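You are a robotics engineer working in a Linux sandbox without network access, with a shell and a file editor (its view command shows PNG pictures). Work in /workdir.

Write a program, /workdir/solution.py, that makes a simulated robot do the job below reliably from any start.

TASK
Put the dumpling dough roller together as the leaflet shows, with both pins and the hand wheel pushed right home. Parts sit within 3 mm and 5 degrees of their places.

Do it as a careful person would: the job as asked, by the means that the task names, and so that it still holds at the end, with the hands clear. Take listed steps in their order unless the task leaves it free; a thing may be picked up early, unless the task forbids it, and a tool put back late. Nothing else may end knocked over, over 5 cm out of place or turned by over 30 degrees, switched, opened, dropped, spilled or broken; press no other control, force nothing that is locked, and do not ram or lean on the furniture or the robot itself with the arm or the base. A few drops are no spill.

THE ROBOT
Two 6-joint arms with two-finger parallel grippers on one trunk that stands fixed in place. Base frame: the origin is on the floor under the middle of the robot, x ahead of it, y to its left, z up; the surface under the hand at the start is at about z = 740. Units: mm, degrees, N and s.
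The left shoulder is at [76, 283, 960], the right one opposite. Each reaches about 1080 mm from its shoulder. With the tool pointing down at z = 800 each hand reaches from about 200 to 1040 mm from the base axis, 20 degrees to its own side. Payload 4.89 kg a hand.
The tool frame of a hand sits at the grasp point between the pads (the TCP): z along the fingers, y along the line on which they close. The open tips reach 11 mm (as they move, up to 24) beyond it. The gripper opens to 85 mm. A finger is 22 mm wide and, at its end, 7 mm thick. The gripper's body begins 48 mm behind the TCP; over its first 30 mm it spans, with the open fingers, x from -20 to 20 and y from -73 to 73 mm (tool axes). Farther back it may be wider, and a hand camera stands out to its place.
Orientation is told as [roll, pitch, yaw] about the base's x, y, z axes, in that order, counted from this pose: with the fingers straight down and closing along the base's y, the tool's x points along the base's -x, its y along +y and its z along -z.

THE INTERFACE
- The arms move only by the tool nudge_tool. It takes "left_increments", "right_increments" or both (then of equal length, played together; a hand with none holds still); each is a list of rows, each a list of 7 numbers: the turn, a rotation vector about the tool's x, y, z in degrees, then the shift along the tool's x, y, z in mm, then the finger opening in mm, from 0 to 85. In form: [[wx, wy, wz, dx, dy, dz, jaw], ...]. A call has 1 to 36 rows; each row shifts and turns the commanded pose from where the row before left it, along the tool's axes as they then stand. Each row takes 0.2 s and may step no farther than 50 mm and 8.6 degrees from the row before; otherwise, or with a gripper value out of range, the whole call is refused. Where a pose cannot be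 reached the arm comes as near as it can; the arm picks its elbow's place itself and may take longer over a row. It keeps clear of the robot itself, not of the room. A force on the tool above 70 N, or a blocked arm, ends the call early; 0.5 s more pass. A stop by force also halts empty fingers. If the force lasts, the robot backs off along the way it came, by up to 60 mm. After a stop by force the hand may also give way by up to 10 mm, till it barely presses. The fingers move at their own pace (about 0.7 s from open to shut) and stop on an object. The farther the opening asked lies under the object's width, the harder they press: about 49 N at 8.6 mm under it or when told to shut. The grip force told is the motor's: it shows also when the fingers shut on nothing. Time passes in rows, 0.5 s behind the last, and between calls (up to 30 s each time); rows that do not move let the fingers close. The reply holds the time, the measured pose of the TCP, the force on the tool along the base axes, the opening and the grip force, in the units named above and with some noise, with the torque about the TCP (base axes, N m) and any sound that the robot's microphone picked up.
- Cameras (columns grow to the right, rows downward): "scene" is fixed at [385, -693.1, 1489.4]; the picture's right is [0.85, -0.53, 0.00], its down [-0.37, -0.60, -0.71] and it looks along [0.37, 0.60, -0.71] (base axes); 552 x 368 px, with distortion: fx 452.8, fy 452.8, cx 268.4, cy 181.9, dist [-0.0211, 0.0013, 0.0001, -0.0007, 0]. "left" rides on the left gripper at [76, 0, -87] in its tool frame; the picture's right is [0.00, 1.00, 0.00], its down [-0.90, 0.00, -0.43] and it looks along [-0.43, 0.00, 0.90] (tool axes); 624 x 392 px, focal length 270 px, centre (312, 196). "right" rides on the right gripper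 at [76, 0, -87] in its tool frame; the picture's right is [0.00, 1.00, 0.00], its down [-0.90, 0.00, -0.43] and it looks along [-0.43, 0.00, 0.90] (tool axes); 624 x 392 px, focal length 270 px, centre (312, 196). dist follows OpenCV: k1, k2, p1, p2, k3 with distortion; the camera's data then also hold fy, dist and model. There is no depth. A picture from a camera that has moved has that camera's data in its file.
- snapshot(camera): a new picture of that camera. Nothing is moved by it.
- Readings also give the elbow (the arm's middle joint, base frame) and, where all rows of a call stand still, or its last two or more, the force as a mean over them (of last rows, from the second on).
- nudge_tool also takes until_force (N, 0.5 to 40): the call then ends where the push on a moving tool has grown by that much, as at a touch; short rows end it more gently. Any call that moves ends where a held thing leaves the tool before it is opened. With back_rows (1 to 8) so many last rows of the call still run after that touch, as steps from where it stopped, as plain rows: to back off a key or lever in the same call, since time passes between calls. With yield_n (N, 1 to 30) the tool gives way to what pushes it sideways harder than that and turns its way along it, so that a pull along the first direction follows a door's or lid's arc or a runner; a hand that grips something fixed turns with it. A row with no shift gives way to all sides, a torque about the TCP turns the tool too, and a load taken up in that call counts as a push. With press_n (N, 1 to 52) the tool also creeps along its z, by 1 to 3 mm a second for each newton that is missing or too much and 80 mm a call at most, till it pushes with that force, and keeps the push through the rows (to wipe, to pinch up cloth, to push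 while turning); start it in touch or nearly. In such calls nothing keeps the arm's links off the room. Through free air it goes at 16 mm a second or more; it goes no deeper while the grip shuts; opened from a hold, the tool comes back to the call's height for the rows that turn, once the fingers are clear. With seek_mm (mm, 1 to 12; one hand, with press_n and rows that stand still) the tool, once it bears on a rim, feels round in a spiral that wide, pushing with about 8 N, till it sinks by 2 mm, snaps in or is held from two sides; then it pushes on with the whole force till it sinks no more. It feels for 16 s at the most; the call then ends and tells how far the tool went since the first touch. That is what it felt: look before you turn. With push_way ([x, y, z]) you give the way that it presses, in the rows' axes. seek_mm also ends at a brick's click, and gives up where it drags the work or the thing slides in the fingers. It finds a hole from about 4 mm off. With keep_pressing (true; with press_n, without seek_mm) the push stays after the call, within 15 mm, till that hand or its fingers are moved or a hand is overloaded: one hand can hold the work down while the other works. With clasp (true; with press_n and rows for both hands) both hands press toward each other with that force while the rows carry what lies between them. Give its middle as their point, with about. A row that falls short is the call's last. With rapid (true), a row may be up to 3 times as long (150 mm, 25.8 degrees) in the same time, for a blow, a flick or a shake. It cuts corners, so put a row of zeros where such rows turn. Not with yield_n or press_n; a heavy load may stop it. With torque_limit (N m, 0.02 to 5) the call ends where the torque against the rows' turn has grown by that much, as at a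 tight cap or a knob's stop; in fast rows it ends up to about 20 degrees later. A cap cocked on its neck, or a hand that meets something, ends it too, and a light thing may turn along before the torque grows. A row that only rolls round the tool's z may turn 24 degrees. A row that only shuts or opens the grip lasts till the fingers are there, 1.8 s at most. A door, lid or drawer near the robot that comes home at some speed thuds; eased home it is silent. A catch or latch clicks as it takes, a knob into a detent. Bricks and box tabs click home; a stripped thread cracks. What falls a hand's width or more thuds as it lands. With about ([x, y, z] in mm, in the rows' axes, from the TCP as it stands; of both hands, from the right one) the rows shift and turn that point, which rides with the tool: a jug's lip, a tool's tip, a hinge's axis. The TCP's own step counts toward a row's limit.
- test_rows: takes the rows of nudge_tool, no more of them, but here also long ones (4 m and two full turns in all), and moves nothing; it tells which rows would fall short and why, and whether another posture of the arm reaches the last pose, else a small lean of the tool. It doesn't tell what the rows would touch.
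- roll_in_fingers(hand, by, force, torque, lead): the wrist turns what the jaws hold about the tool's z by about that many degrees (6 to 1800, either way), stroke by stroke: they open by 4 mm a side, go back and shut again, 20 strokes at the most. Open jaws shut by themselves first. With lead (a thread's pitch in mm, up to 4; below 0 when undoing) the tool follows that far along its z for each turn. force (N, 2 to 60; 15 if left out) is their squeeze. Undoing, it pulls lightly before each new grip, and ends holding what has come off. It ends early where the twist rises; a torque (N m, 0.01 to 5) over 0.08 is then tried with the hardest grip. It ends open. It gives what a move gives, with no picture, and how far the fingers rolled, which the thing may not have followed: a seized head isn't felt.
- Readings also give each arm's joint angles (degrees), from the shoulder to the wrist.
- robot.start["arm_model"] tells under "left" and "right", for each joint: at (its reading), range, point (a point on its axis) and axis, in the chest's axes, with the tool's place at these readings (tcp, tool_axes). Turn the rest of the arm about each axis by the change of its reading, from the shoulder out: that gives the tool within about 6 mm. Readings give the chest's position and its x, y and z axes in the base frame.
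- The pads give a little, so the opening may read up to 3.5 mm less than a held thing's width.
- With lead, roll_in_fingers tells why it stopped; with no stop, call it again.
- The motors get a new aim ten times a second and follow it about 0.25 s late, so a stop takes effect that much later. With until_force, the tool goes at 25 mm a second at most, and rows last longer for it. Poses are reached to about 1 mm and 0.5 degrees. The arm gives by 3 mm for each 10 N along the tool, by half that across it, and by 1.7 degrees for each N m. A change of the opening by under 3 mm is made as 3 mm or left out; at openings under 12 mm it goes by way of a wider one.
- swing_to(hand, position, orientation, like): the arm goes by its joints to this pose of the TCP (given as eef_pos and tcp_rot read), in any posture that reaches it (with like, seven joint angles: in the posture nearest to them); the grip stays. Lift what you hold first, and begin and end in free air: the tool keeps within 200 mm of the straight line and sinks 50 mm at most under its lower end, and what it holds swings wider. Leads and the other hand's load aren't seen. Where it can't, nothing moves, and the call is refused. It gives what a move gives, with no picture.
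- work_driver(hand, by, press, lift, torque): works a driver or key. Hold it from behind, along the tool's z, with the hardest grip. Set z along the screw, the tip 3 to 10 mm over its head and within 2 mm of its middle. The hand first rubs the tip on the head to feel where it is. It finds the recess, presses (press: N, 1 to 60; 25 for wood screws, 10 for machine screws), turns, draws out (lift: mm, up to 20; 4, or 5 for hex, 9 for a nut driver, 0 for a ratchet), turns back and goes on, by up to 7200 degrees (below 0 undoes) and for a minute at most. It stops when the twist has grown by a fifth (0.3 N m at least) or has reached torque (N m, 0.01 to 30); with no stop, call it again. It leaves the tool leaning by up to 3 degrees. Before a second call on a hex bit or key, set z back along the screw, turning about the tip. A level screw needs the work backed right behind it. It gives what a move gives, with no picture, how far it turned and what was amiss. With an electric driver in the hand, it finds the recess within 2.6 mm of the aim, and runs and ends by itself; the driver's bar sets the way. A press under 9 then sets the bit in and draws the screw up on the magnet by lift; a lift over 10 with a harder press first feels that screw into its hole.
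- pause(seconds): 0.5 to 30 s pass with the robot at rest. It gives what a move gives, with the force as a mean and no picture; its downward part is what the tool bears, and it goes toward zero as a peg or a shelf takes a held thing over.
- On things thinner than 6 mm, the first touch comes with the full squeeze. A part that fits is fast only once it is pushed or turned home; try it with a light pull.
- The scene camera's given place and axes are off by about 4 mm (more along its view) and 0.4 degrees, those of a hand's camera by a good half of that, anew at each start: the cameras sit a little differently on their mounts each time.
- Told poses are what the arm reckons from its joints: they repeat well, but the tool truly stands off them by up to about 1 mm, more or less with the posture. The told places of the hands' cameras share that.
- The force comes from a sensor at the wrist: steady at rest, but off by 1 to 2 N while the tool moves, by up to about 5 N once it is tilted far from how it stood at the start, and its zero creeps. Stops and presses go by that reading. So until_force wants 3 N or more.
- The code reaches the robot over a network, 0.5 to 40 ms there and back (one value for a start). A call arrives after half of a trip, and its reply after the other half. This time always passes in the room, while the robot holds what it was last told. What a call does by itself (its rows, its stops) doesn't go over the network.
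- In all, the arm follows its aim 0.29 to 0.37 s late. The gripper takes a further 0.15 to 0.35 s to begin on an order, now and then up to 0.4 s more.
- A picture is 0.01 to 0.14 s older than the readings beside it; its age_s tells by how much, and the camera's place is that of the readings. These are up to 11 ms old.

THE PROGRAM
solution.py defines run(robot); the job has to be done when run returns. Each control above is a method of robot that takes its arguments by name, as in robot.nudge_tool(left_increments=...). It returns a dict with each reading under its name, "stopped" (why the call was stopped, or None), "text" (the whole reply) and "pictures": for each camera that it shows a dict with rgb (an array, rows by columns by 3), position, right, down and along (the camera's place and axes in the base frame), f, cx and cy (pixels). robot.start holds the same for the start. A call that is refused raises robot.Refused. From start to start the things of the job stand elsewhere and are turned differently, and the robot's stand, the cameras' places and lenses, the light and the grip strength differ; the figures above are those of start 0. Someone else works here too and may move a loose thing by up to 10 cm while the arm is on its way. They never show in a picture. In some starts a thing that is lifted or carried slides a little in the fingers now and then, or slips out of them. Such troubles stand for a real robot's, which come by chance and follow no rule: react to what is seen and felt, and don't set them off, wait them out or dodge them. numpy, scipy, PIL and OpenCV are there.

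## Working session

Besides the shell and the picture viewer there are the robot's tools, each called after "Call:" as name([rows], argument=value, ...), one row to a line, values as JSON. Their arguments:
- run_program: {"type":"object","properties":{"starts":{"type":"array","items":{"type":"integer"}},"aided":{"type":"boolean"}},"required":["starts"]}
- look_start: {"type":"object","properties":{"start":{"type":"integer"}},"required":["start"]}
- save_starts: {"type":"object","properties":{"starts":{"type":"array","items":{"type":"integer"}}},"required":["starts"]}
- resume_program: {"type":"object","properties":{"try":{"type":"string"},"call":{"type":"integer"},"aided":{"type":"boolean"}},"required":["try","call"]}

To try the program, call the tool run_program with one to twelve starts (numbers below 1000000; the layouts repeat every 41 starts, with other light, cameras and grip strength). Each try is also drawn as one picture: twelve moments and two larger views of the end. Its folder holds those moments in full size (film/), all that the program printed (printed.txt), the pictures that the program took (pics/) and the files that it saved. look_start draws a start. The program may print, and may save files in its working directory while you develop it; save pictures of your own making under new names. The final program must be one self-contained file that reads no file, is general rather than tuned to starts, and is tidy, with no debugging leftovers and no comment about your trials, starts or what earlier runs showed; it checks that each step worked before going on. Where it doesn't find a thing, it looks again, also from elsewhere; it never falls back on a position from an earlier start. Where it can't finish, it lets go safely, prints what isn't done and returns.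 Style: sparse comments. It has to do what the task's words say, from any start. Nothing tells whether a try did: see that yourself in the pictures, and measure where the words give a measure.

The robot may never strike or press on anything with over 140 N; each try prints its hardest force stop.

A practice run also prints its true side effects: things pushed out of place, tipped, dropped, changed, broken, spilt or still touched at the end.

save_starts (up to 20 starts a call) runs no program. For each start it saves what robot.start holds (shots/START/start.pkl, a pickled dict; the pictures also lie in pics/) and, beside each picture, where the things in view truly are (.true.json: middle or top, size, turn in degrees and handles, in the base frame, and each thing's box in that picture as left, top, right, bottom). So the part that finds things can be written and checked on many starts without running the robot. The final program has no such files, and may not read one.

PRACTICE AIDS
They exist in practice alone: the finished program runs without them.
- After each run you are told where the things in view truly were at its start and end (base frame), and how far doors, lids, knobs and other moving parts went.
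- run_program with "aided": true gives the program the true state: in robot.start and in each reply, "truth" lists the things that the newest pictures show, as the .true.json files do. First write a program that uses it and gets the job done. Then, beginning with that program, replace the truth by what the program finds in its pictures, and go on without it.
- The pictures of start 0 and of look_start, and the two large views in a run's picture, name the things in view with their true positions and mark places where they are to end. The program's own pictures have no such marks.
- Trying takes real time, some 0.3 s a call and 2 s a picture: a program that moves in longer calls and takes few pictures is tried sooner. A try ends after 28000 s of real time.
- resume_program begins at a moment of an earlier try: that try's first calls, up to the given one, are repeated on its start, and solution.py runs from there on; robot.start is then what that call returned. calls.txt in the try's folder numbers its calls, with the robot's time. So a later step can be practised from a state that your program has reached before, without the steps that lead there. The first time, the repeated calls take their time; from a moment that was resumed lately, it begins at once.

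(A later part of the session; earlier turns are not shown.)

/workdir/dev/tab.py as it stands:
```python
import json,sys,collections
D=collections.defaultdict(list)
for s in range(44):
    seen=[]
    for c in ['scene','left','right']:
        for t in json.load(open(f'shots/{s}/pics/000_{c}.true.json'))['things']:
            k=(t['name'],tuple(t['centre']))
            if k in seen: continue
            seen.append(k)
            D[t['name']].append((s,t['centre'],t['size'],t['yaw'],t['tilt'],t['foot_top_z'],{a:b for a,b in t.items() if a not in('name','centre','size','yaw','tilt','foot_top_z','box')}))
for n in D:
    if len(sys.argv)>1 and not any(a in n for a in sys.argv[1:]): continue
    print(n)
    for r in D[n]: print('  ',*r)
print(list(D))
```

```bash
cd /workdir; python3 dev/tab.py block | cut -c1-90 | awk '$1<41 || /block/' | sed 's/\.0//g' | awk '/block/{print;next}{printf "%s:%s%s%s y%s t%s | ", $1,$2,$3,$4,$8,$9} NR%6==0{print ""}'; echo; python3 dev/tab.py pin shaft tray plate | awk '$1<41 || /[a-z]/' | sed 's/\.0//g' | awk '/[a-z]/{print "";print;next}{printf "%s:%s%s%s y%s t%s | ", $1,$2,$3,$4,$8,$9} NR%6==0{print ""}'
```

```text
low bearing block
0:[577,415,755] y-90 t0 | 0:[708,469,754] y40 t16 | 1:[527,415,755] y-90 t0 | 1:[606,450,755] y-10 t0 | 2:[627,415,755] y-90 t0 | 
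2:[756,361,755] y-23 t0 | 3:[577,315,755] y-90 t0 | 3:[657,286,755] y-102 t0 | 4:[677,365,755] y-90 t0 | 4:[866,435,748] y93 t0 | 5:[677,365,755] y-90 t0 | 
5:[782,419,754] y-157 t15 | 6:[527,215,755] y-90 t0 | 6:[602,215,755] y-90 t0 | 7:[527,315,755] y-90 t0 | 7:[604,302,755] y71 t0 | 8:[527,315,755] y-90 t0 | 
8:[736,374,753] y49 t13 | 9:[627,465,755] y-90 t0 | 9:[730,375,755] y3 t0 | 10:[577,265,755] y-90 t0 | 10:[652,265,755] y-90 t0 | 11:[677,265,755] y-90 t0 | 
11:[782,240,755] y-82 t0 | 12:[527,315,755] y-90 t0 | 12:[597,371,753] y94 t25 | 13:[733,308,755] y-90 t0 | 13:[804,283,755] y-178 t0 | 14:[677,365,755] y-90 t0 | 
14:[859,426,753] y142 t12 | 15:[627,415,755] y-90 t0 | 15:[826,477,752] y92 t19 | 16:[627,315,755] y-90 t0 | 16:[706,348,755] y-60 t0 | 17:[627,365,755] y-90 t0 | 
17:[720,357,755] y132 t0 | 18:[577,415,755] y-90 t0 | 18:[655,306,755] y93 t0 | 19:[627,415,755] y-90 t0 | 19:[699,280,755] y123 t0 | 20:[677,365,755] y-90 t0 | 
20:[812,435,752] y-133 t18 | 21:[627,315,755] y-90 t0 | 21:[748,390,748] y-93 t0 | 22:[527,315,755] y-90 t0 | 22:[664,390,748] y-65 t0 | 23:[527,465,755] y-90 t0 | 
23:[673,524,753] y78 t18 | 24:[527,465,755] y-90 t0 | 24:[709,523,753] y170 t14 | 25:[577,365,755] y-90 t0 | 25:[652,365,755] y-90 t0 | 26:[527,315,755] y-90 t0 | 
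26:[608,337,755] y-49 t0 | 27:[627,315,755] y-90 t0 | 27:[698,362,755] y-30 t0 | 28:[577,315,755] y-90 t0 | 28:[725,376,752] y-101 t16 | 29:[577,415,755] y-90 t0 | 
29:[779,471,754] y52 t16 | 30:[627,415,755] y-90 t0 | 30:[706,437,755] y-149 t0 | 31:[577,265,755] y-90 t0 | 31:[672,203,755] y22 t0 | 32:[577,315,755] y-90 t0 | 
32:[672,218,755] y-25 t0 | 33:[677,365,755] y-90 t0 | 33:[810,427,752] y-100 t21 | 34:[527,265,755] y-90 t0 | 34:[680,336,748] y91 t0 | 35:[727,215,755] y-90 t0 | 
35:[806,287,748] y-59 t0 | 36:[677,365,755] y-90 t0 | 36:[792,421,753] y-75 t19 | 37:[727,315,755] y-90 t0 | 37:[1007,315,753] y-102 t14 | 38:[577,365,755] y-90 t0 | 
38:[654,271,755] y-168 t0 | 39:[582,364,755] y-91 t0 | 39:[676,394,755] y126 t0 | 40:[577,415,755] y-90 t0 | 40:[765,483,752] y125 t19 | tall bearing block
0:[577,340,769] y-90 t0 | 0:[788,313,769] y35 t0 | 1:[527,340,769] y-90 t0 | 1:[666,494,753] y-87 t90 | 2:[627,340,769] y-90 t0 | 2:[726,486,766] y-9 t11 | 
3:[577,240,769] y-90 t0 | 3:[674,386,766] y161 t11 | 4:[677,290,769] y-90 t0 | 4:[750,350,769] y107 t0 | 5:[677,290,769] y-90 t0 | 5:[747,246,769] y-94 t0 | 
6:[527,140,769] y-90 t0 | 6:[734,304,753] y-132 t90 | 7:[527,240,769] y-90 t0 | 7:[742,221,769] y-65 t0 | 8:[527,240,769] y-90 t0 | 8:[620,198,769] y78 t0 | 
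9:[627,390,769] y-90 t0 | 9:[848,495,769] y-81 t0 | 10:[640,203,769] y170 t0 | 10:[681,338,762] y-176 t0 | 11:[677,190,769] y-90 t0 | 11:[802,176,769] y37 t0 | 
12:[527,240,769] y-90 t0 | 12:[602,240,769] y-90 t0 | 13:[733,233,769] y-90 t0 | 13:[860,194,769] y-3 t0 | 14:[677,290,769] y-90 t0 | 14:[770,453,753] y-64 t90 | 
15:[627,340,769] y-90 t0 | 15:[738,462,769] y88 t0 | 16:[627,240,769] y-90 t0 | 16:[702,240,769] y-90 t0 | 17:[627,290,769] y-90 t0 | 17:[702,290,769] y-90 t0 | 
18:[577,340,769] y-90 t0 | 18:[641,505,753] y-69 t90 | 19:[627,340,769] y-90 t0 | 19:[702,340,769] y-90 t0 | 20:[677,290,769] y-90 t0 | 20:[772,275,769] y-93 t0 | 
21:[627,240,769] y-90 t0 | 21:[720,253,769] y66 t0 | 22:[527,240,769] y-90 t0 | 22:[600,315,769] y133 t0 | 23:[527,390,769] y-90 t0 | 23:[745,320,769] y-29 t0 | 
24:[527,390,769] y-90 t0 | 24:[595,535,766] y24 t10 | 25:[577,290,769] y-90 t0 | 25:[755,423,766] y-10 t14 | 26:[527,240,769] y-90 t0 | 26:[602,240,769] y-90 t0 | 
27:[627,240,769] y-90 t0 | 27:[725,279,769] y27 t0 | 28:[577,240,769] y-90 t0 | 28:[655,206,769] y-82 t0 | 29:[577,340,769] y-90 t0 | 29:[653,327,769] y-20 t0 | 
30:[627,340,769] y-90 t0 | 30:[709,353,769] y-112 t0 | 31:[577,190,769] y-90 t0 | 31:[692,323,767] y131 t14 | 32:[577,240,769] y-90 t0 | 32:[687,387,762] y60 t0 | 
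33:[677,290,769] y-90 t0 | 33:[762,329,769] y-39 t0 | 34:[527,190,769] y-90 t0 | 34:[619,252,769] y-164 t0 | 35:[727,140,769] y-90 t0 | 35:[900,303,753] y-130 t90 | 
36:[677,290,769] y-90 t0 | 36:[771,332,769] y136 t0 | 37:[727,240,769] y-90 t0 | 37:[848,404,753] y-120 t90 | 38:[577,290,769] y-90 t0 | 38:[692,425,767] y125 t15 | 
39:[580,289,769] y-91 t0 | 39:[674,272,769] y123 t0 | 40:[577,340,769] y-90 t0 | 40:[658,504,753] y-49 t90 | drilled bearing block
0:[577,265,762] y-90 t0 | 
0:[804,243,762] y69 t0 | 1:[527,265,762] y-90 t0 | 1:[689,207,760] y172 t14 | 2:[627,265,762] y-90 t0 | 2:[753,265,762] y150 t0 | 3:[577,165,762] y-90 t0 | 
3:[769,102,760] y129 t12 | 4:[677,215,762] y-90 t0 | 4:[888,110,755] y109 t0 | 5:[677,215,762] y-90 t0 | 5:[922,124,755] y135 t0 | 6:[527,65,762] y-90 t0 | 
6:[753,43,762] y-115 t0 | 7:[506,159,762] y-121 t0 | 7:[791,164,762] y158 t0 | 8:[527,165,762] y-90 t0 | 8:[753,61,755] y-48 t0 | 9:[627,315,762] y-90 t0 | 
9:[758,235,755] y-18 t0 | 10:[577,115,762] y-90 t0 | 10:[817,45,755] y-105 t0 | 11:[677,115,762] y-90 t0 | 11:[752,115,762] y-90 t0 | 12:[527,165,762] y-90 t0 | 
12:[692,90,755] y-152 t0 | 13:[685,157,760] y-61 t14 | 13:[895,93,759] y-159 t11 | 14:[677,215,762] y-90 t0 | 14:[926,35,755] y-134 t0 | 15:[608,257,762] y109 t0 | 
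15:[743,199,758] y-80 t18 | 16:[682,158,762] y1 t0 | 16:[856,144,762] y-138 t0 | 17:[627,215,762] y-90 t0 | 17:[847,119,755] y-39 t0 | 18:[541,263,760] y-79 t14 | 
18:[806,-37,755] y-129 t0 | 19:[627,265,762] y-90 t0 | 19:[846,250,762] y-173 t0 | 20:[677,215,762] y-90 t0 | 20:[921,145,759] y-22 t11 | 21:[627,165,762] y-90 t0 | 
21:[818,85,753] y-91 t90 | 22:[527,165,762] y-90 t0 | 22:[602,165,762] y-90 t0 | 23:[527,315,762] y-90 t0 | 23:[744,156,755] y-137 t0 | 24:[527,315,762] y-90 t0 | 
24:[753,202,755] y-107 t0 | 25:[577,215,762] y-90 t0 | 25:[823,101,755] y-139 t0 | 26:[527,165,762] y-90 t0 | 26:[702,99,759] y-44 t11 | 27:[583,160,760] y104 t14 | 
27:[879,-11,755] y84 t0 | 28:[577,165,762] y-90 t0 | 28:[652,165,762] y-90 t0 | 29:[577,265,762] y-90 t0 | 29:[824,129,755] y-170 t0 | 30:[627,265,762] y-90 t0 | 
30:[867,233,762] y-42 t0 | 31:[577,115,762] y-90 t0 | 31:[809,102,762] y-92 t0 | 32:[577,165,762] y-90 t0 | 32:[804,77,755] y-10 t0 | 33:[677,215,762] y-90 t0 | 
33:[926,-85,755] y115 t0 | 34:[527,115,762] y-90 t0 | 34:[749,12,755] y122 t0 | 35:[727,65,762] y-90 t0 | 35:[833,-3,758] y70 t18 | 36:[677,215,762] y-90 t0 | 
36:[914,-96,755] y116 t0 | 37:[727,165,762] y-90 t0 | 37:[845,116,762] y86 t0 | 38:[577,215,762] y-90 t0 | 38:[827,171,762] y126 t0 | 39:[579,214,762] y-91 t0 | 
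39:[712,154,760] y-59 t16 | 40:[577,265,762] y-90 t0 | 40:[816,26,755] y-4 t0 | ['dough roller frame', 'low bearing block', 'tall bearing block', 'drilled bearing block',


locking pin
0:[593,-293,767] y-93 t0 | 0:[590,-351,767] y-93 t0 | 1:[549,-294,767] y-92 t0 | 1:[561,-372,756] y-81 t6 | 2:[648,-280,767] y-90 t0 | 
2:[648,-338,767] y-90 t0 | 3:[594,-392,767] y-94 t0 | 3:[590,-450,767] y-94 t0 | 4:[584,-302,749] y0 t6 | 4:[683,-407,767] y-89 t0 | 5:[698,-330,767] y-90 t0 | 
5:[682,-452,752] y-162 t10 | 6:[512,-483,760] y-67 t10 | 6:[550,-548,767] y-92 t0 | 7:[543,-408,767] y-87 t0 | 7:[546,-466,767] y-87 t0 | 8:[440,-394,751] y93 t9 | 
8:[549,-438,767] y-90 t0 | 9:[648,-230,767] y-90 t0 | 9:[648,-288,767] y-90 t0 | 10:[504,-399,749] y-11 t6 | 10:[562,-437,760] y6 t7 | 11:[699,-430,767] y-90 t0 | 
11:[662,-574,749] y-108 t47 | 12:[550,-386,767] y-92 t0 | 12:[506,-524,749] y-80 t106 | 13:[749,-380,767] y-90 t0 | 13:[749,-438,767] y-90 t0 | 14:[693,-354,767] y-90 t0 | 
14:[693,-412,767] y-90 t0 | 15:[572,-311,753] y92 t11 | 15:[634,-384,753] y-131 t11 | 16:[650,-396,767] y-92 t0 | 16:[648,-454,767] y-92 t0 | 17:[652,-336,767] y-91 t0 | 
17:[646,-461,749] y79 t172 | 18:[477,-315,749] y166 t6 | 18:[598,-338,767] y-90 t0 | 19:[648,-280,767] y-90 t0 | 19:[620,-418,749] y92 t82 | 20:[704,-339,767] y-88 t0 | 
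20:[706,-397,767] y-88 t0 | 21:[648,-380,767] y-90 t0 | 21:[648,-438,767] y-90 t0 | 22:[544,-421,767] y-94 t0 | 22:[540,-479,767] y-94 t0 | 23:[545,-244,767] y-93 t0 | 
23:[542,-302,767] y-93 t0 | 24:[415,-211,749] y46 t6 | 24:[548,-288,767] y-90 t0 | 25:[517,-390,753] y164 t90 | 25:[598,-429,767] y-90 t0 | 26:[555,-428,767] y-90 t0 | 
26:[556,-486,767] y-90 t0 | 27:[648,-380,767] y-90 t0 | 27:[648,-438,767] y-90 t0 | 28:[585,-390,767] y-90 t0 | 28:[554,-479,753] y118 t11 | 29:[598,-306,767] y-84 t0 | 
29:[604,-364,767] y-84 t0 | 30:[649,-284,767] y-92 t0 | 30:[646,-342,767] y-92 t0 | 31:[598,-430,767] y-90 t0 | 31:[557,-620,749] y-106 t162 | 32:[598,-380,767] y-90 t0 | 
32:[598,-438,767] y-90 t0 | 33:[686,-338,767] y-97 t0 | 33:[608,-469,749] y47 t72 | 34:[548,-430,767] y-90 t0 | 34:[531,-549,753] y-162 t11 | 35:[731,-498,767] y-89 t0 | 
35:[731,-556,767] y-89 t0 | 36:[543,-340,749] y101 t6 | 36:[698,-388,767] y-90 t0 | 37:[659,-362,749] y-5 t6 | 37:[748,-438,767] y-90 t0 | 38:[592,-363,767] y-93 t0 | 
38:[589,-421,767] y-93 t0 | 39:[596,-343,767] y-90 t0 | 39:[596,-401,767] y-90 t0 | 40:[599,-287,767] y-90 t0 | 40:[543,-465,749] y87 t128 | 
square-ended roller shaft
0:[730,339,776] y-90 t0 | 1:[680,339,776] y-90 t0 | 2:[789,504,764] y99 t6 | 3:[730,239,776] y-90 t0 | 4:[830,289,776] y-90 t0 | 5:[830,289,776] y-90 t0 | 
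6:[680,139,776] y-90 t0 | 7:[680,239,776] y-90 t0 | 8:[680,239,776] y-90 t0 | 9:[780,389,776] y-90 t0 | 10:[730,189,776] y-90 t0 | 11:[925,291,768] y162 t0 | 
12:[680,239,776] y-90 t0 | 13:[938,465,761] y-4 t105 | 14:[830,289,776] y-90 t0 | 15:[780,339,776] y-90 t0 | 16:[780,239,776] y-90 t0 | 17:[797,553,761] y167 t51 | 
18:[730,339,776] y-90 t0 | 19:[780,339,776] y-90 t0 | 20:[830,289,776] y-90 t0 | 21:[780,239,776] y-90 t0 | 22:[680,239,776] y-90 t0 | 23:[680,389,776] y-90 t0 | 
24:[680,389,776] y-90 t0 | 25:[730,289,776] y-90 t0 | 26:[680,239,776] y-90 t0 | 27:[780,239,776] y-90 t0 | 28:[730,239,776] y-90 t0 | 29:[730,339,776] y-90 t0 | 
30:[780,339,776] y-90 t0 | 31:[730,189,776] y-90 t0 | 32:[730,239,776] y-90 t0 | 33:[830,289,776] y-90 t0 | 34:[680,189,776] y-90 t0 | 35:[880,139,776] y-90 t0 | 
36:[830,289,776] y-90 t0 | 37:[880,239,776] y-90 t0 | 38:[730,289,776] y-90 t0 | 39:[733,285,776] y-91 t0 | 40:[730,339,776] y-90 t0 | 
plain roller shaft
0:[857,441,767] y153 t5 | 1:[814,331,767] y174 t4 | 2:[860,354,776] y-90 t0 | 3:[995,210,761] y-114 t33 | 4:[942,295,768] y-154 t0 | 5:[926,402,768] y-54 t0 | 
6:[760,154,776] y-90 t0 | 7:[790,323,768] y-35 t1 | 8:[760,254,776] y-90 t0 | 9:[894,380,768] y-163 t0 | 10:[847,244,768] y90 t1 | 11:[971,179,765] y-5 t6 | 
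12:[760,254,776] y-90 t0 | 13:[966,217,768] y-174 t0 | 14:[910,304,776] y-90 t0 | 15:[860,354,776] y-90 t0 | 16:[899,297,768] y100 t0 | 17:[860,304,776] y-90 t0 | 
18:[810,354,776] y-90 t0 | 19:[906,368,767] y-5 t8 | 20:[910,304,776] y-90 t0 | 21:[893,287,768] y-149 t0 | 22:[760,254,776] y-90 t0 | 23:[809,385,767] y175 t4 | 
24:[760,404,776] y-90 t0 | 25:[844,326,768] y-123 t0 | 26:[804,344,767] y14 t8 | 27:[1006,228,761] y63 t82 | 28:[656,317,768] y-91 t0 | 29:[846,342,768] y-25 t1 | 
30:[860,354,776] y-90 t0 | 31:[869,173,766] y4 t6 | 32:[810,254,776] y-90 t0 | 33:[910,304,776] y-90 t0 | 34:[760,204,776] y-90 t0 | 35:[1010,158,767] y-131 t27 | 
36:[961,322,767] y-176 t4 | 37:[1003,240,767] y174 t4 | 38:[859,284,767] y-18 t8 | 39:[841,385,768] y122 t0 | 40:[810,354,776] y-90 t0 | 
flour tray
0:[559,-221,759] y-7 t0 | 1:[402,-188,752] y119 t0 | 2:[592,-172,759] y-169 t0 | 3:[529,-319,758] y16 t7 | 4:[703,-266,759] y9 t0 | 5:[543,-302,752] y-4 t0 | 
6:[409,-386,752] y-177 t0 | 7:[486,-312,759] y23 t0 | 8:[578,-307,759] y81 t0 | 9:[675,-153,759] y-179 t0 | 10:[634,-321,759] y177 t0 | 11:[533,-376,752] y131 t0 | 
12:[572,-303,759] y57 t0 | 13:[678,-288,758] y14 t7 | 14:[591,-269,756] y164 t4 | 15:[584,-192,758] y-140 t7 | 16:[640,-290,759] y-92 t0 | 17:[578,-247,757] y-23 t6 | 
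18:[507,-205,756] y9 t5 | 19:[635,-175,759] y-90 t0 | 20:[651,-266,759] y148 t0 | 21:[655,-309,759] y-17 t0 | 22:[539,-316,759] y-94 t0 | 23:[562,-158,759] y-78 t0 | 
24:[533,-139,759] y-87 t0 | 25:[534,-273,758] y0 t8 | 26:[578,-350,759] y-107 t0 | 27:[635,-275,759] y-90 t0 | 28:[573,-312,759] y92 t0 | 29:[442,-270,752] y78 t0 | 
30:[663,-192,759] y68 t0 | 31:[619,-350,759] y108 t0 | 32:[472,-284,752] y-31 t0 | 33:[628,-226,758] y-1 t7 | 34:[383,-320,752] y-52 t0 | 35:[715,-393,759] y-89 t0 | 
36:[543,-237,752] y-82 t0 | 37:[766,-327,759] y-152 t0 | 38:[555,-274,759] y120 t0 | 39:[583,-238,759] y-90 t0 | 40:[551,-203,759] y35 t0 | 
yellow guard plate
0:[696,-193,806] y-93 t0 | 1:[650,-193,806] y-92 t0 | 2:[745,-175,806] y-90 t0 | 3:[698,-295,806] y-94 t0 | 4:[776,-241,806] y-89 t0 | 5:[795,-225,806] y-90 t0 | 
6:[651,-388,806] y-92 t0 | 7:[634,-298,806] y-87 t0 | 8:[645,-275,806] y-90 t0 | 9:[745,-125,806] y-90 t0 | 10:[695,-325,806] y-90 t0 | 11:[795,-325,806] y-90 t0 | 
12:[650,-285,806] y-92 t0 | 13:[845,-275,806] y-90 t0 | 14:[790,-250,806] y-90 t0 | 15:[745,-175,806] y-90 t0 | 16:[750,-294,806] y-92 t0 | 17:[750,-233,806] y-91 t0 | 
18:[695,-175,806] y-90 t0 | 19:[745,-175,806] y-90 t0 | 20:[797,-231,806] y-88 t0 | 21:[745,-275,806] y-90 t0 | 22:[649,-324,806] y-94 t0 | 23:[647,-144,806] y-93 t0 | 
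24:[645,-125,806] y-90 t0 | 25:[698,-267,806] y-91 t0 | 26:[652,-323,806] y-90 t0 | 27:[745,-275,806] y-90 t0 | 28:[682,-286,806] y-90 t0 | 29:[684,-192,806] y-84 t0 | 
30:[749,-183,806] y-92 t0 | 31:[695,-325,806] y-90 t0 | 32:[695,-275,806] y-90 t0 | 33:[794,-245,806] y-97 t0 | 34:[645,-325,806] y-90 t0 | 35:[825,-391,806] y-89 t0 | 
36:[795,-225,806] y-90 t0 | 37:[845,-275,806] y-90 t0 | 38:[695,-263,806] y-93 t0 | 39:[693,-238,806] y-90 t0 | 40:[695,-182,806] y-90 t0 | 
green outlet plate
0:[785,-198,806] y-93 t0 | 1:[740,-196,806] y-92 t0 | 2:[835,-175,806] y-90 t0 | 3:[788,-302,806] y-94 t0 | 4:[866,-239,806] y-89 t0 | 5:[885,-225,806] y-90 t0 | 
6:[741,-391,806] y-92 t0 | 7:[724,-293,806] y-87 t0 | 8:[735,-275,806] y-90 t0 | 9:[835,-125,806] y-90 t0 | 10:[785,-325,806] y-90 t0 | 11:[885,-325,806] y-90 t0 | 
12:[740,-288,806] y-92 t0 | 13:[935,-275,806] y-90 t0 | 14:[880,-250,806] y-90 t0 | 15:[835,-175,806] y-90 t0 | 16:[840,-296,806] y-92 t0 | 17:[840,-234,806] y-91 t0 | 
18:[785,-175,806] y-90 t0 | 19:[835,-175,806] y-90 t0 | 20:[887,-229,806] y-88 t0 | 21:[835,-275,806] y-90 t0 | 22:[738,-331,806] y-94 t0 | 23:[737,-149,806] y-93 t0 | 
24:[735,-125,806] y-90 t0 | 25:[788,-269,806] y-91 t0 | 26:[742,-323,806] y-90 t0 | 27:[835,-275,806] y-90 t0 | 28:[772,-286,806] y-90 t0 | 29:[773,-183,806] y-84 t0 | 
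30:[839,-187,806] y-92 t0 | 31:[785,-325,806] y-90 t0 | 32:[785,-275,806] y-90 t0 | 33:[884,-256,806] y-97 t0 | 34:[735,-325,806] y-90 t0 | 35:[915,-390,806] y-89 t0 | 
36:[885,-225,806] y-90 t0 | 37:[935,-275,806] y-90 t0 | 38:[785,-269,806] y-93 t0 | 39:[783,-238,806] y-90 t0 | 40:[785,-181,806] y-90 t0 | 
['dough roller frame', 'low bearing block', 'tall bearing block', 'drilled bearing block', 'locking pin', 'square-ended roller shaft', 'plain roller shaft', 'red hand wheel', 'flour tray', 'yellow guard plate', 'green outlet plate', 'grey parts board']
```

```bash
cd /workdir; cat > dev/mont.py <<'E'
import sys,cv2,numpy as np
def mont(files,cols,scale=1.0,out='/workdir/pics/m.png',crop=None,labels=True):
    ims=[]
    for f in files:
        im=cv2.imread(f) if isinstance(f,str) else f
        if crop: im=im[crop[1]:crop[3],crop[0]:crop[2]]
        im=cv2.resize(im,None,fx=scale,fy=scale,interpolation=cv2.INTER_CUBIC if scale>1 else cv2.INTER_AREA)
        if labels and isinstance(f,str): cv2.putText(im,f[-28:],(3,12),0,0.4,(0,255,255),1)
        ims.append(im)
    h=max(i.shape[0] for i in ims); w=max(i.shape[1] for i in ims)
    rows=(len(ims)+cols-1)//cols
    M=np.zeros((rows*h,cols*w,3),np.uint8)
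    for k,i in enumerate(ims): M[k//cols*h:k//cols*h+i.shape[0],k%cols*w:k%cols*w+i.shape[1]]=i
    cv2.imwrite(out,M)
if __name__=='__main__':
    a=sys.argv[1:]
    crop=None
    if a[2].startswith('crop='): crop=[int(x) for x in a.pop(2)[5:].split(',')]
    mont(a[2:],int(a[0]),float(a[1]),crop=crop)
E
python3 dev/mont.py 3 1.1 shots/{2,3,4,5,6,7,8,9,10}/pics/000_scene.png
```

```text
(no output)
```

View /workdir/pics/m.png

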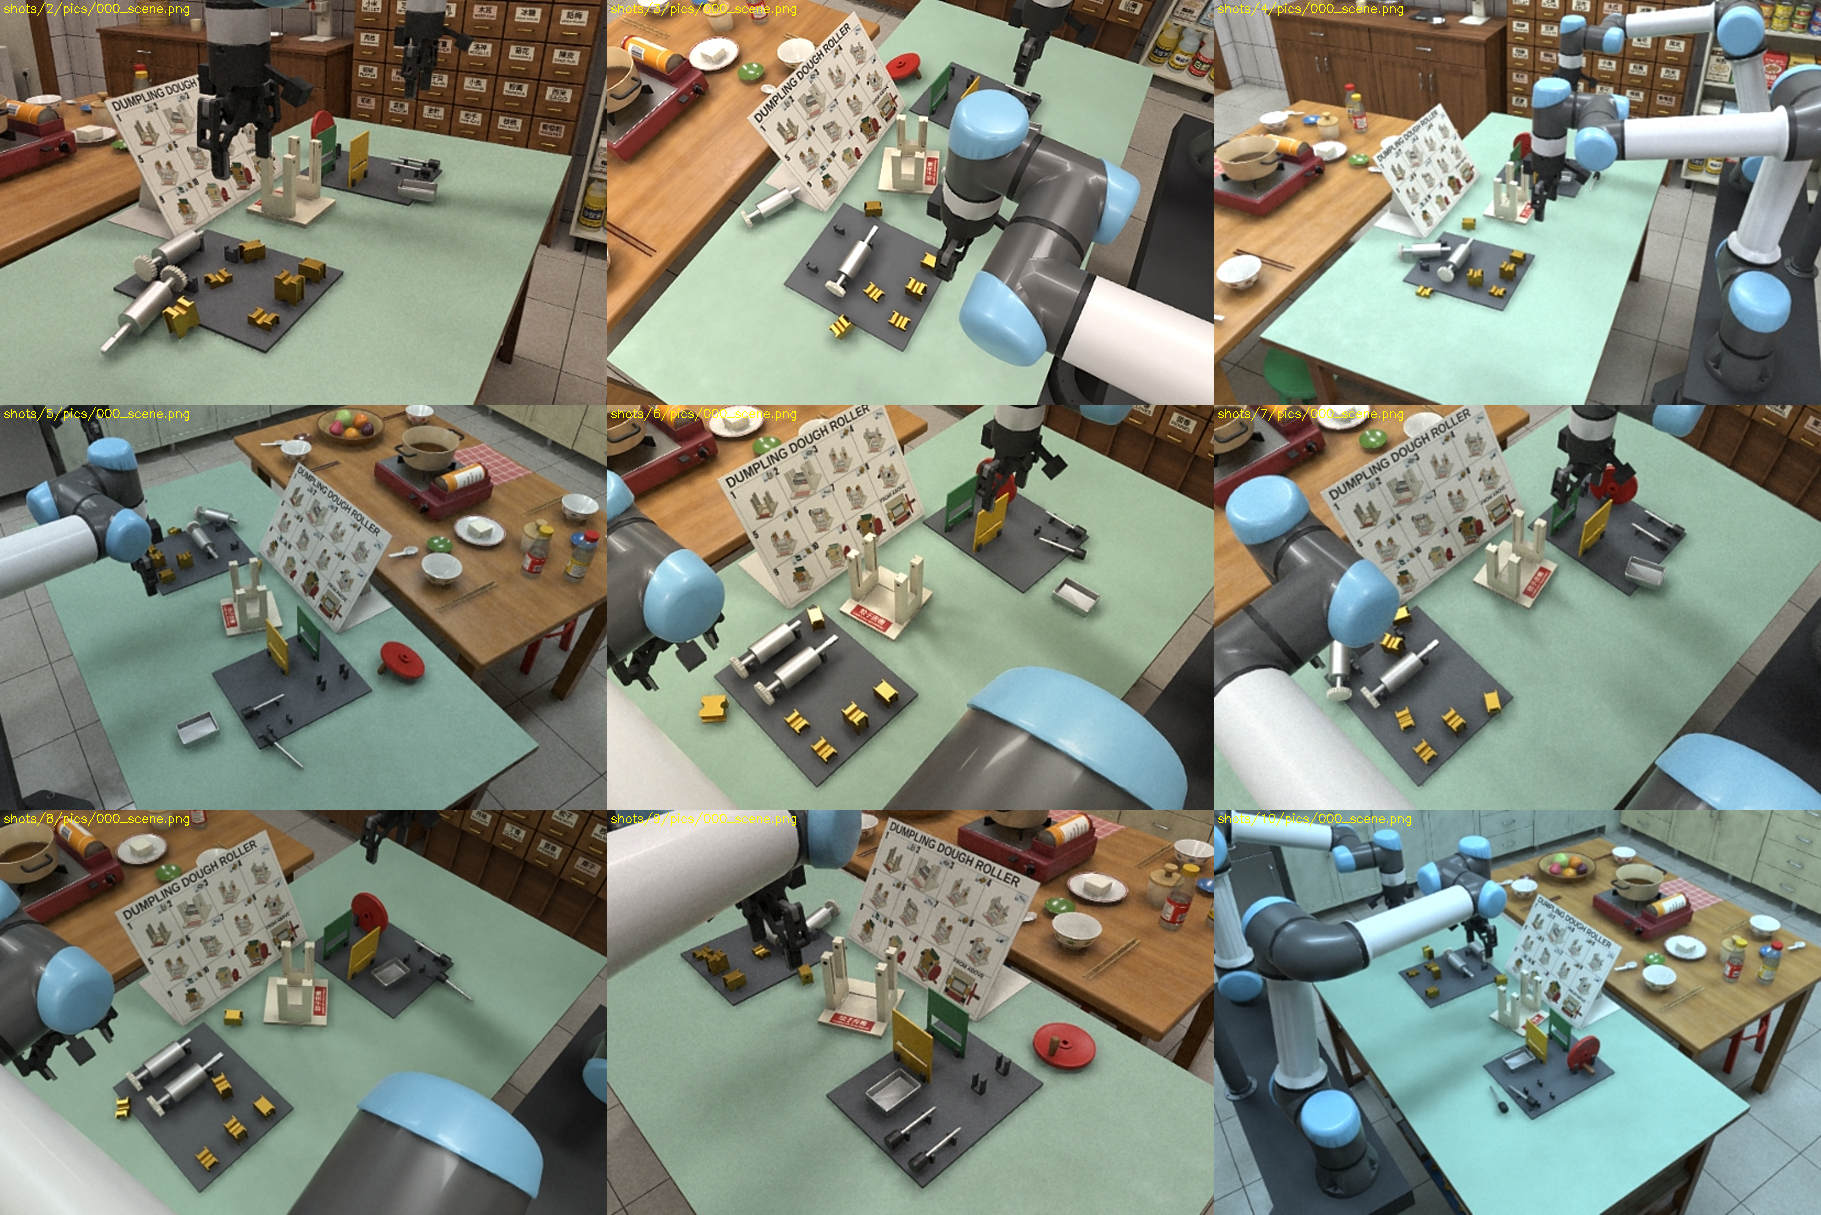

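```bash
cd /workdir; cat > dev/base0.py <<'E'
import numpy as np, pickle, time, os
from scipy.spatial.transform import Rotation as Rot
R0=np.diag([-1.,1,-1])
def rpy2R(r): return Rot.from_euler('xyz',r,degrees=True).as_matrix()@R0
def R2rpy(R): return Rot.from_matrix(R@R0).as_euler('xyz',degrees=True)
class Bot:
    def __init__(s,robot):
        s.r=robot; s.last=robot.start; s.jaw={'left':85,'right':85}; s.n=0
    def pose(s,h): return np.array(s.last[h+'_eef_pos'],float),rpy2R(s.last[h+'_tcp_rot'])
    def rows(s,h,p,R,jaw=None,step=40,ang=7.5,start=None):
        p0,Ra=start or s.pose(h)
        jaw=s.jaw[h] if jaw is None else jaw
        rv=Rot.from_matrix(Ra.T@R).as_rotvec()
        n=int(max(1,np.ceil(np.linalg.norm(p-p0)/step),np.ceil(np.degrees(np.linalg.norm(rv))/ang)))
        out=[];Rc=Ra
        for i in range(n):
            out.append([*np.degrees(rv/n),*(Rc.T@(p-p0)/n),jaw]); Rc=Rc@Rot.from_rotvec(rv/n).as_matrix()
        return [[float(x) for x in r] for r in out]
    def move(s,h,p,R=None,jaw=None,step=40,ang=7.5,**kw):
        p=np.array(p,float)
        if R is None: R=s.pose(h)[1]
        rows=s.rows(h,p,R,jaw,step,ang)
        if jaw is not None: s.jaw[h]=jaw
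        for i in range(0,len(rows),36):
            s.last=s.r.nudge_tool(**{h+'_increments':rows[i:i+36]},**kw)
            if s.last['stopped']: print('stopped',s.last['stopped']); break
        q,Q=s.pose(h)
        print('move',h,p.round(1),'err',(q-p).round(1),np.degrees(Rot.from_matrix(R.T@Q).as_rotvec()).round(1),s.last[h+'_wrist_force'],s.last[h+'_joint angles'])
        return s.last
    def snap(s,c,name=None):
        r=s.r.snapshot(camera=c)
        s.n+=1
        pickle.dump(r,open(f'{name or "snap%03d"%s.n}.pkl','wb'))
        return r
def lookat(campos,target,roll=0):
    # tool pose with the camera at campos looking at target, picture's right horizontal
    campos=np.array(campos,float); a=np.array(target,float)-campos; a/=np.linalg.norm(a)
    r=np.cross([0,0,1.],a); r/=np.linalg.norm(r); d=np.cross(a,r)
    C=np.array([r,d,a]).T
    T=np.array([[0,1,0],[-.9026,0,-.4305],[-.4305,0,.9026]]).T
    R=C@np.linalg.inv(T); R=Rot.from_matrix(R).as_matrix()
    return campos-R@[76,0,-87],R
E
cat dev/base0.py > solution.py; cat >> solution.py <<'E'
def run(robot):
    b=Bot(robot)
    print(os.getcwd(),os.listdir('.'),os.cpu_count())
    try: print(os.listdir('/workdir'))
    except Exception as e: print(e)
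    print(robot.start.keys())
    print(robot.start.get('truth'))
    t=time.time()
    r=b.move('left',[500,450,1100])
    print(time.time()-t, r.keys()); print(r['text']); print(r['pictures'].keys())
    p,R=lookat([760,-20,1100],[1000,-20,900])
    print(p,R2rpy(R))
    b.move('right',p,R)
    t=time.time()
    r=b.snap('right')
    print(time.time()-t, r.keys()); print(r['text']); print(r['pictures'].keys())
    b.snap('scene')
E
```

```text
(no output)
```

Call:
run_program(starts=[36], aided=true)

```text
start 36: the program ran to its end; ended at 4 s after 4 calls; force stops 0; side effects: none; picture: runs/005_start36/film.png
truly, at the start (base frame, mm): dough roller frame middle [795.0, 0.0, 813.0], turned -90.0 degrees; low bearing block middle [677.0, 365.0, 755.0], turned -90.0 degrees; tall bearing block middle [677.0, 290.0, 769.0], turned -90.0 degrees; drilled bearing block middle [677.0, 215.0, 762.0], turned -90.0 degrees; locking pin middle [543.0, -340.0, 749.0], turned 101.0 degrees; low bearing block middle [792.0, 421.0, 753.0], turned -75.0 degrees; tall bearing block middle [771.0, 332.0, 769.0], turned 136.0 degrees; drilled bearing block middle [914.0, -96.0, 755.0], turned 116.0 degrees; locking pin middle [698.0, -388.0, 767.0], turned -90.0 degrees; square-ended roller shaft middle [830.0, 289.0, 776.0], turned -90.0 degrees; plain roller shaft middle [961.0, 322.0, 767.0], turned -176.0 degrees; red hand wheel middle [847.0, -383.0, 806.0], turned -90.0 degrees; flour tray middle [543.0, -237.0, 752.0], turned -82.0 degrees; yellow guard plate middle [795.0, -225.0, 806.0], turned -90.0 degrees; green outlet plate middle [885.0, -225.0, 806.0], turned -90.0 degrees; grey parts board middle [795.0, 290.0, 758.0], turned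 -90.0 degrees
truly, at the end (base frame, mm): dough roller frame middle [795.0, 0.0, 813.0], turned -90.0 degrees; low bearing block middle [677.0, 365.0, 755.0], turned -90.0 degrees; tall bearing block middle [677.0, 290.0, 769.0], turned -90.0 degrees; drilled bearing block middle [677.0, 215.0, 762.0], turned -90.0 degrees; locking pin middle [543.0, -340.0, 749.0], turned 101.0 degrees; low bearing block middle [792.0, 421.0, 753.0], turned -75.0 degrees; tall bearing block middle [771.0, 332.0, 769.0], turned 136.0 degrees; drilled bearing block middle [914.0, -96.0, 755.0], turned 116.0 degrees; locking pin middle [698.0, -388.0, 767.0], turned -90.0 degrees; square-ended roller shaft middle [830.0, 289.0, 776.0], turned -90.0 degrees; plain roller shaft middle [961.0, 322.0, 767.0], turned -176.0 degrees; red hand wheel middle [847.0, -383.0, 806.0], turned -90.0 degrees; flour tray middle [543.0, -237.0, 752.0], turned -82.0 degrees; yellow guard plate middle [795.0, -225.0, 806.0], turned -90.0 degrees; green outlet plate middle [885.0, -225.0, 806.0], turned -90.0 degrees; leaflet middle [1071.0, -9.0, 873.0], turned -91.0 degrees
 322.0, 767.0], 'size': [152.0, 43.0, 43.0], 'yaw': -176.0, 'tilt': 4, 'foot_top_z': [740.0, 794.0]}, {'name': 'red hand wheel', 'centre': [847.0, -383.0, 806.0], 'size': [62.0, 119.0, 119.0], 'yaw': -90.0, 'tilt': 0, 'foot_top_z': [747.0, 866.0]}, {'name': 'flour tray', 'centre': [543.0, -237.0, 752.0], 'size': [85.0, 58.0, 24.0], 'yaw': -82.0, 'tilt': 0, 'foot_top_z': [740.0, 764.0]}, {'name': 'yellow guard plate', 'centre': [795.0, -225.0, 806.0], 'size': [100.0, 4.0, 118.0], 'yaw': -90.0, 'tilt': 0, 'foot_top_z': [747.0, 865.0]}, {'name': 'green outlet plate', 'centre': [885.0, -225.0, 806.0], 'size': [100.0, 4.0, 118.0], 'yaw':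 -90.0, 'tilt': 0, 'foot_top_z': [747.0, 865.0]}, {'name': 'grey parts board', 'centre': [795.0, 290.0, 758.0], 'size': [250.0, 310.0, 37.0], 'yaw': -90.0, 'tilt': 0, 'foot_top_z': [740.0, 777.0]}]
move left [ 500.  450. 1100.] err [0.  0.2 0.9] [ 0.1 -0.1  0. ] [0.0, -0.1, -0.1] [-21.7, -9.6, 0.0, 104.9, 95.4, 89.8, -21.7]
1.1729347705841064 dict_keys(['stopped', 'text', 'time', 'left_eef_pos', 'left_tcp_rot', 'left_wrist_force', 'left_torque', 'left_width', 'left_gripper_force', 'left_joint angles', 'left_elbow', 'right_eef_pos', 'right_tcp_rot', 'right_wrist_force', 'right_torque', 'right_width', 'right_gripper_force', 'right_joint angles', 'right_elbow', "left joints allow a turn about the tool's z of", 'chest position', 'chest axes', 'truth', 'pictures'])
time: 1.3
left_eef_pos: [500.0, 450.2, 1100.9]
left_tcp_rot: [-0.2, -0.1, 0.0]
left_wrist_force: [0.0, -0.1, -0.1]
left_torque: [0.02, 0.01, 0.01]
left_width: 85.1
left_gripper_force: 0.2
left_joint angles: [-21.7, -9.6, 0.0, 104.9, 95.4, 89.8, -21.7]
left_elbow: [-3.1, 387.1, 1379.0]
right_eef_pos: [596.3, -128.4, 1079.7]
right_tcp_rot: [0.1, -0.1, 0.0]
right_wrist_force: [0.1, 0.3, 0.1]
right_torque: [-0.04, 0.03, 0.0]
right_width: 85.1
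right_gripper_force: 0.0
right_joint angles: [15.8, 14.4, 0.0, 82.9, 97.5, 89.9, 15.8]
right_elbow: [160.2, -384.1, 1371.7]
left joints allow a turn about the tool's z of: [150.0, -190.0]
chest position: [0.1, -0.0, 959.9]
chest axes: [[1.0, 0.0001, 0.0001], [-0.0001, 1.0, 0.0], [-0.0001, 0.0, 1.0]]
dict_keys([])
[ 865.39723223  -20.         1052.70916117] [ 5.72077074e-15 -2.46953657e+01  1.53266741e-15]
move right [ 865.4  -20.  1052.7] err [-0.3 -0.   0.2] [0.  0.4 0.3] [-0.2, -0.2, 0.0] [20.0, 48.0, 0.0, 43.4, 114.4, 98.1, 18.6]
0.7577555179595947 dict_keys(['stopped', 'text', 'taken', 'truth', 'pictures'])
taken
dict_keys(['right'])
```

```bash
cd /workdir; ls -R runs/005_start36; head -c 600 runs/005_start36/printed.txt; cat runs/005_start36/calls.txt; python3 dev/mont.py 1 2.5 runs/005_start36/pics/*right.png
```

```text
runs/005_start36:
calls.txt
film
film.png
pics
printed.txt
snap001.pkl
snap002.pkl
solution.py

runs/005_start36/film:
00_0s.png
01_0s.png
02_0s.png
03_4s.png
04_4s.png
05_4s.png
06_4s.png
07_4s.png
08_4s.png
09_4s.png
10_4s.png
11_4s.png

runs/005_start36/pics:
000_left.json
000_left.png
000_right.json
000_right.png
000_scene.json
000_scene.png
003_right.json
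003_right.png
004_scene.json
004_scene.png
/workdir/runs/005_start36 ['.link', 'solution.py', 'printed.txt', 'pics'] 2
['shots', 'solution.py', 'dev', 'pics', 'start0', 'runs']
dict_keys(['stopped', 'text', 'time', 'left_eef_pos', 'left_tcp_rot', 'left_wrist_force', 'left_torque', 'left_width', 'left_gripper_force', 'left_joint angles', 'left_elbow', 'right_eef_pos', 'right_tcp_rot', 'right_wrist_force', 'right_torque', 'right_width', 'right_gripper_force', 'right_joint angles', 'right_elbow', 'chest position', 'chest axes', 'truth', 'pictures', 'arm_model'])
[{'name': 'dough roller frame', 'centre': [795.0, 0.0, 813.0], 'size': [140.01 1.3 s nudge_tool
2 3.7 s nudge_tool
3 3.7 s snapshot
4 3.8 s snapshot
```

View /workdir/runs/005_start36/film.png

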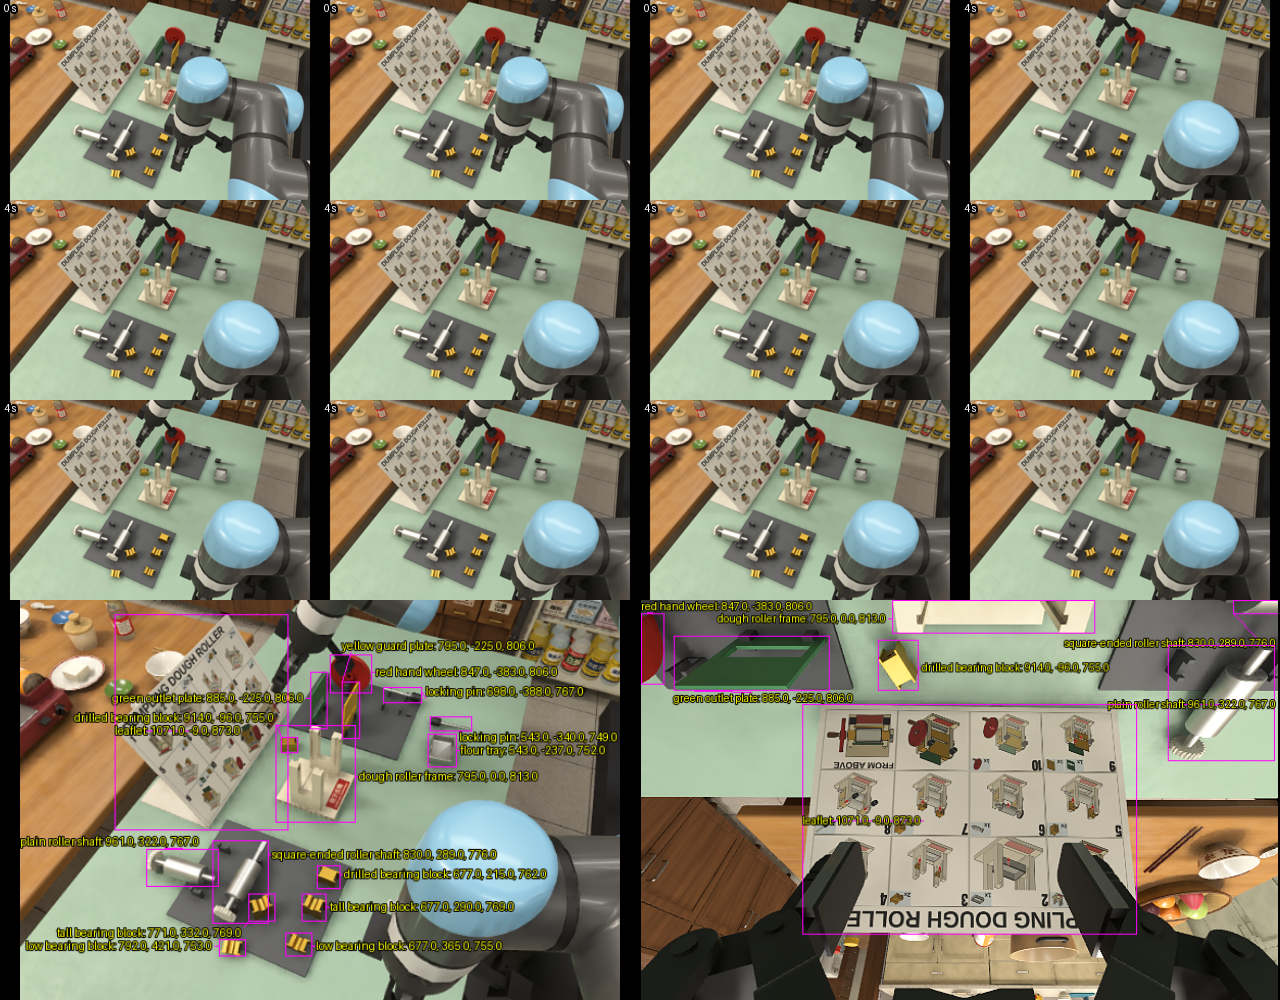

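```bash
cd /workdir; python3 -c "
import pickle
r=pickle.load(open('runs/005_start36/snap001.pkl','rb'))
for t in r['truth']: print(t)
p=r['pictures']['right']; print({k:v for k,v in p.items() if k!='rgb'})
r=pickle.load(open('runs/005_start36/snap002.pkl','rb'))
p=r['pictures']['scene']; print({k:v for k,v in p.items() if k!='rgb'})
"; python3 dev/mont.py 1 2 runs/005_start36/pics/003_right.png
```

```text
{'name': 'dough roller frame', 'centre': [795.0, 0.0, 813.0], 'size': [140.0, 150.0, 147.0], 'yaw': -90.0, 'tilt': 0, 'foot_top_z': [740.0, 887.0]}
{'name': 'low bearing block', 'centre': [677.0, 365.0, 755.0], 'size': [25.0, 42.0, 16.0], 'yaw': -90.0, 'tilt': 0, 'foot_top_z': [747.0, 763.0]}
{'name': 'tall bearing block', 'centre': [677.0, 290.0, 769.0], 'size': [25.0, 42.0, 44.0], 'yaw': -90.0, 'tilt': 0, 'foot_top_z': [747.0, 791.0]}
{'name': 'drilled bearing block', 'centre': [677.0, 215.0, 762.0], 'size': [25.0, 42.0, 30.0], 'yaw': -90.0, 'tilt': 0, 'foot_top_z': [747.0, 777.0]}
{'name': 'locking pin', 'centre': [543.0, -340.0, 749.0], 'size': [24.0, 109.0, 24.0], 'yaw': 101.0, 'tilt': 6, 'foot_top_z': [732.0, 766.0]}
{'name': 'low bearing block', 'centre': [792.0, 421.0, 753.0], 'size': [25.0, 42.0, 16.0], 'yaw': -75.0, 'tilt': 19, 'foot_top_z': [740.0, 767.0]}
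{'name': 'tall bearing block', 'centre': [771.0, 332.0, 769.0], 'size': [25.0, 42.0, 44.0], 'yaw': 136.0, 'tilt': 0, 'foot_top_z': [747.0, 791.0]}
{'name': 'drilled bearing block', 'centre': [914.0, -96.0, 755.0], 'size': [25.0, 42.0, 30.0], 'yaw': 116.0, 'tilt': 0, 'foot_top_z': [740.0, 770.0]}
{'name': 'locking pin', 'centre': [698.0, -388.0, 767.0], 'size': [24.0, 109.0, 24.0], 'yaw': -90.0, 'tilt': 0, 'foot_top_z': [755.0, 779.0]}
{'name': 'square-ended roller shaft', 'centre': [830.0, 289.0, 776.0], 'size': [182.0, 43.0, 43.0], 'yaw': -90.0, 'tilt': 0, 'foot_top_z': [754.0, 797.0]}
{'name': 'plain roller shaft', 'centre': [961.0, 322.0, 767.0], 'size': [152.0, 43.0, 43.0], 'yaw': -176.0, 'tilt': 4, 'foot_top_z': [740.0, 794.0]}
{'name': 'red hand wheel', 'centre': [847.0, -383.0, 806.0], 'size': [62.0, 119.0, 119.0], 'yaw': -90.0, 'tilt': 0, 'foot_top_z': [747.0, 866.0]}
{'name': 'yellow guard plate', 'centre': [795.0, -225.0, 806.0], 'size': [100.0, 4.0, 118.0], 'yaw': -90.0, 'tilt': 0, 'foot_top_z': [747.0, 865.0]}
{'name': 'green outlet plate', 'centre': [885.0, -225.0, 806.0], 'size': [100.0, 4.0, 118.0], 'yaw': -90.0, 'tilt': 0, 'foot_top_z': [747.0, 865.0]}
{'name': 'leaflet', 'centre': [1071.0, -9.0, 873.0], 'size': [420.0, 193.0, 265.0], 'yaw': -91.0, 'tilt': 0, 'foot_top_z': [740.0, 1005.0]}
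{'name': 'grey parts board', 'centre': [795.0, -290.0, 763.0], 'size': [250.0, 310.0, 47.0], 'yaw': -90.0, 'tilt': 0, 'foot_top_z': [740.0, 787.0]}
{'position': array([ 760.5,  -19.3, 1100.3]), 'right': array([5.3e-03, 1.0e+00, 5.0e-04]), 'down': array([ 0.6469, -0.0038,  0.7626]), 'along': array([ 0.7626, -0.0037, -0.6469]), 'f': 270.5, 'cx': 312.0, 'cy': 196.0, 'age_s': 0.056}
{'position': array([ 541.5,  605.2, 1617.1]), 'right': array([-0.9196, -0.3929,  0.    ]), 'down': array([-0.3201,  0.7491, -0.5799]), 'along': array([ 0.2279, -0.5333, -0.8147]), 'f': 408.3, 'cx': 268.4, 'cy': 181.9, 'fy': 408.3, 'dist': array([-0.0211,  0.0013,  0.0001, -0.0007,  0.    ]), 'model': 'radial', 'age_s': 0.052}
```

View /workdir/pics/m.png

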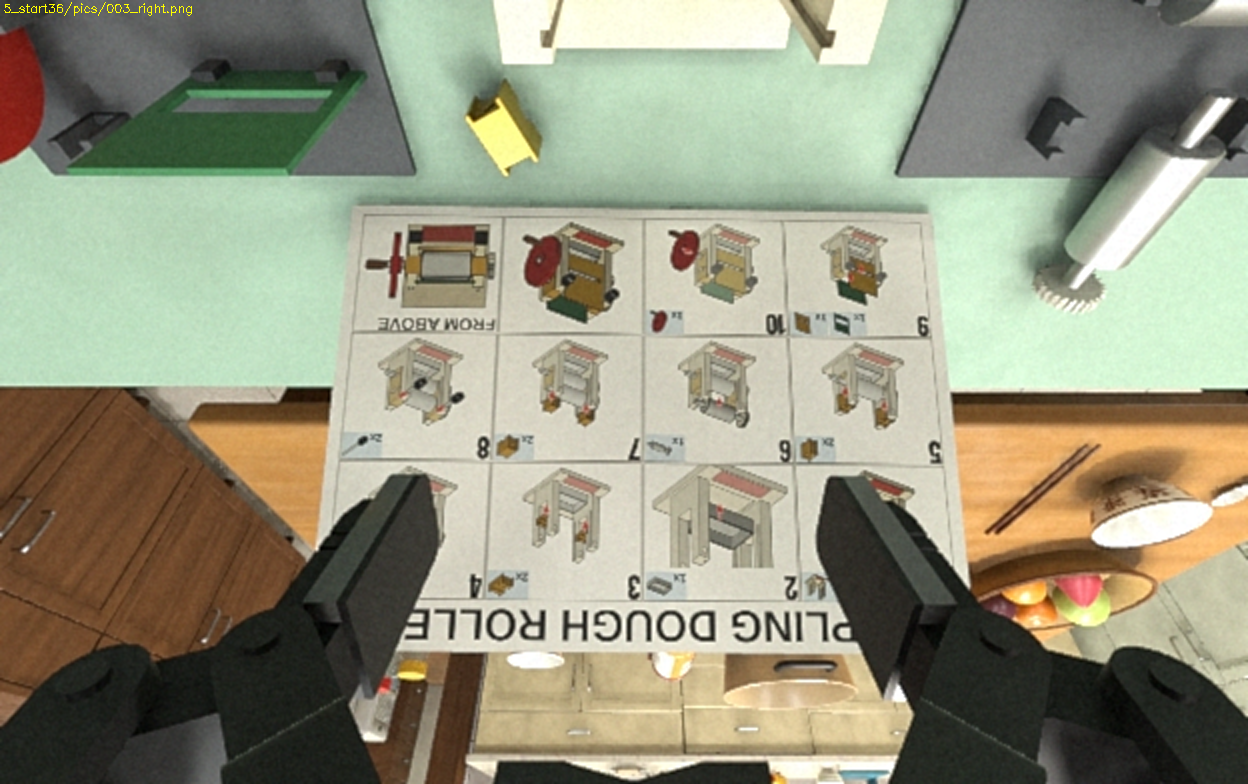

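```bash
cd /workdir; cat dev/base0.py > solution.py; cat >> solution.py <<'E'
def campose(c,elev):
    R=rpy2R([0,-(90+elev),0])
    return np.array(c,float)-R@[76,0,-87],R
def run(robot):
    b=Bot(robot)
    b.move('left',[450,550,1100])
    for (x,z,el) in [(965,1035,-45),(925,965,-45),(880,900,-55)]:
        for y in [-160,-60,40,140]:
            p,R=campose([x,y,z],el)
            b.move('right',p,R)
            b.snap('right')
        b.move('right',p+[-50,0,0],R)
E
```

```text
(no output)
```

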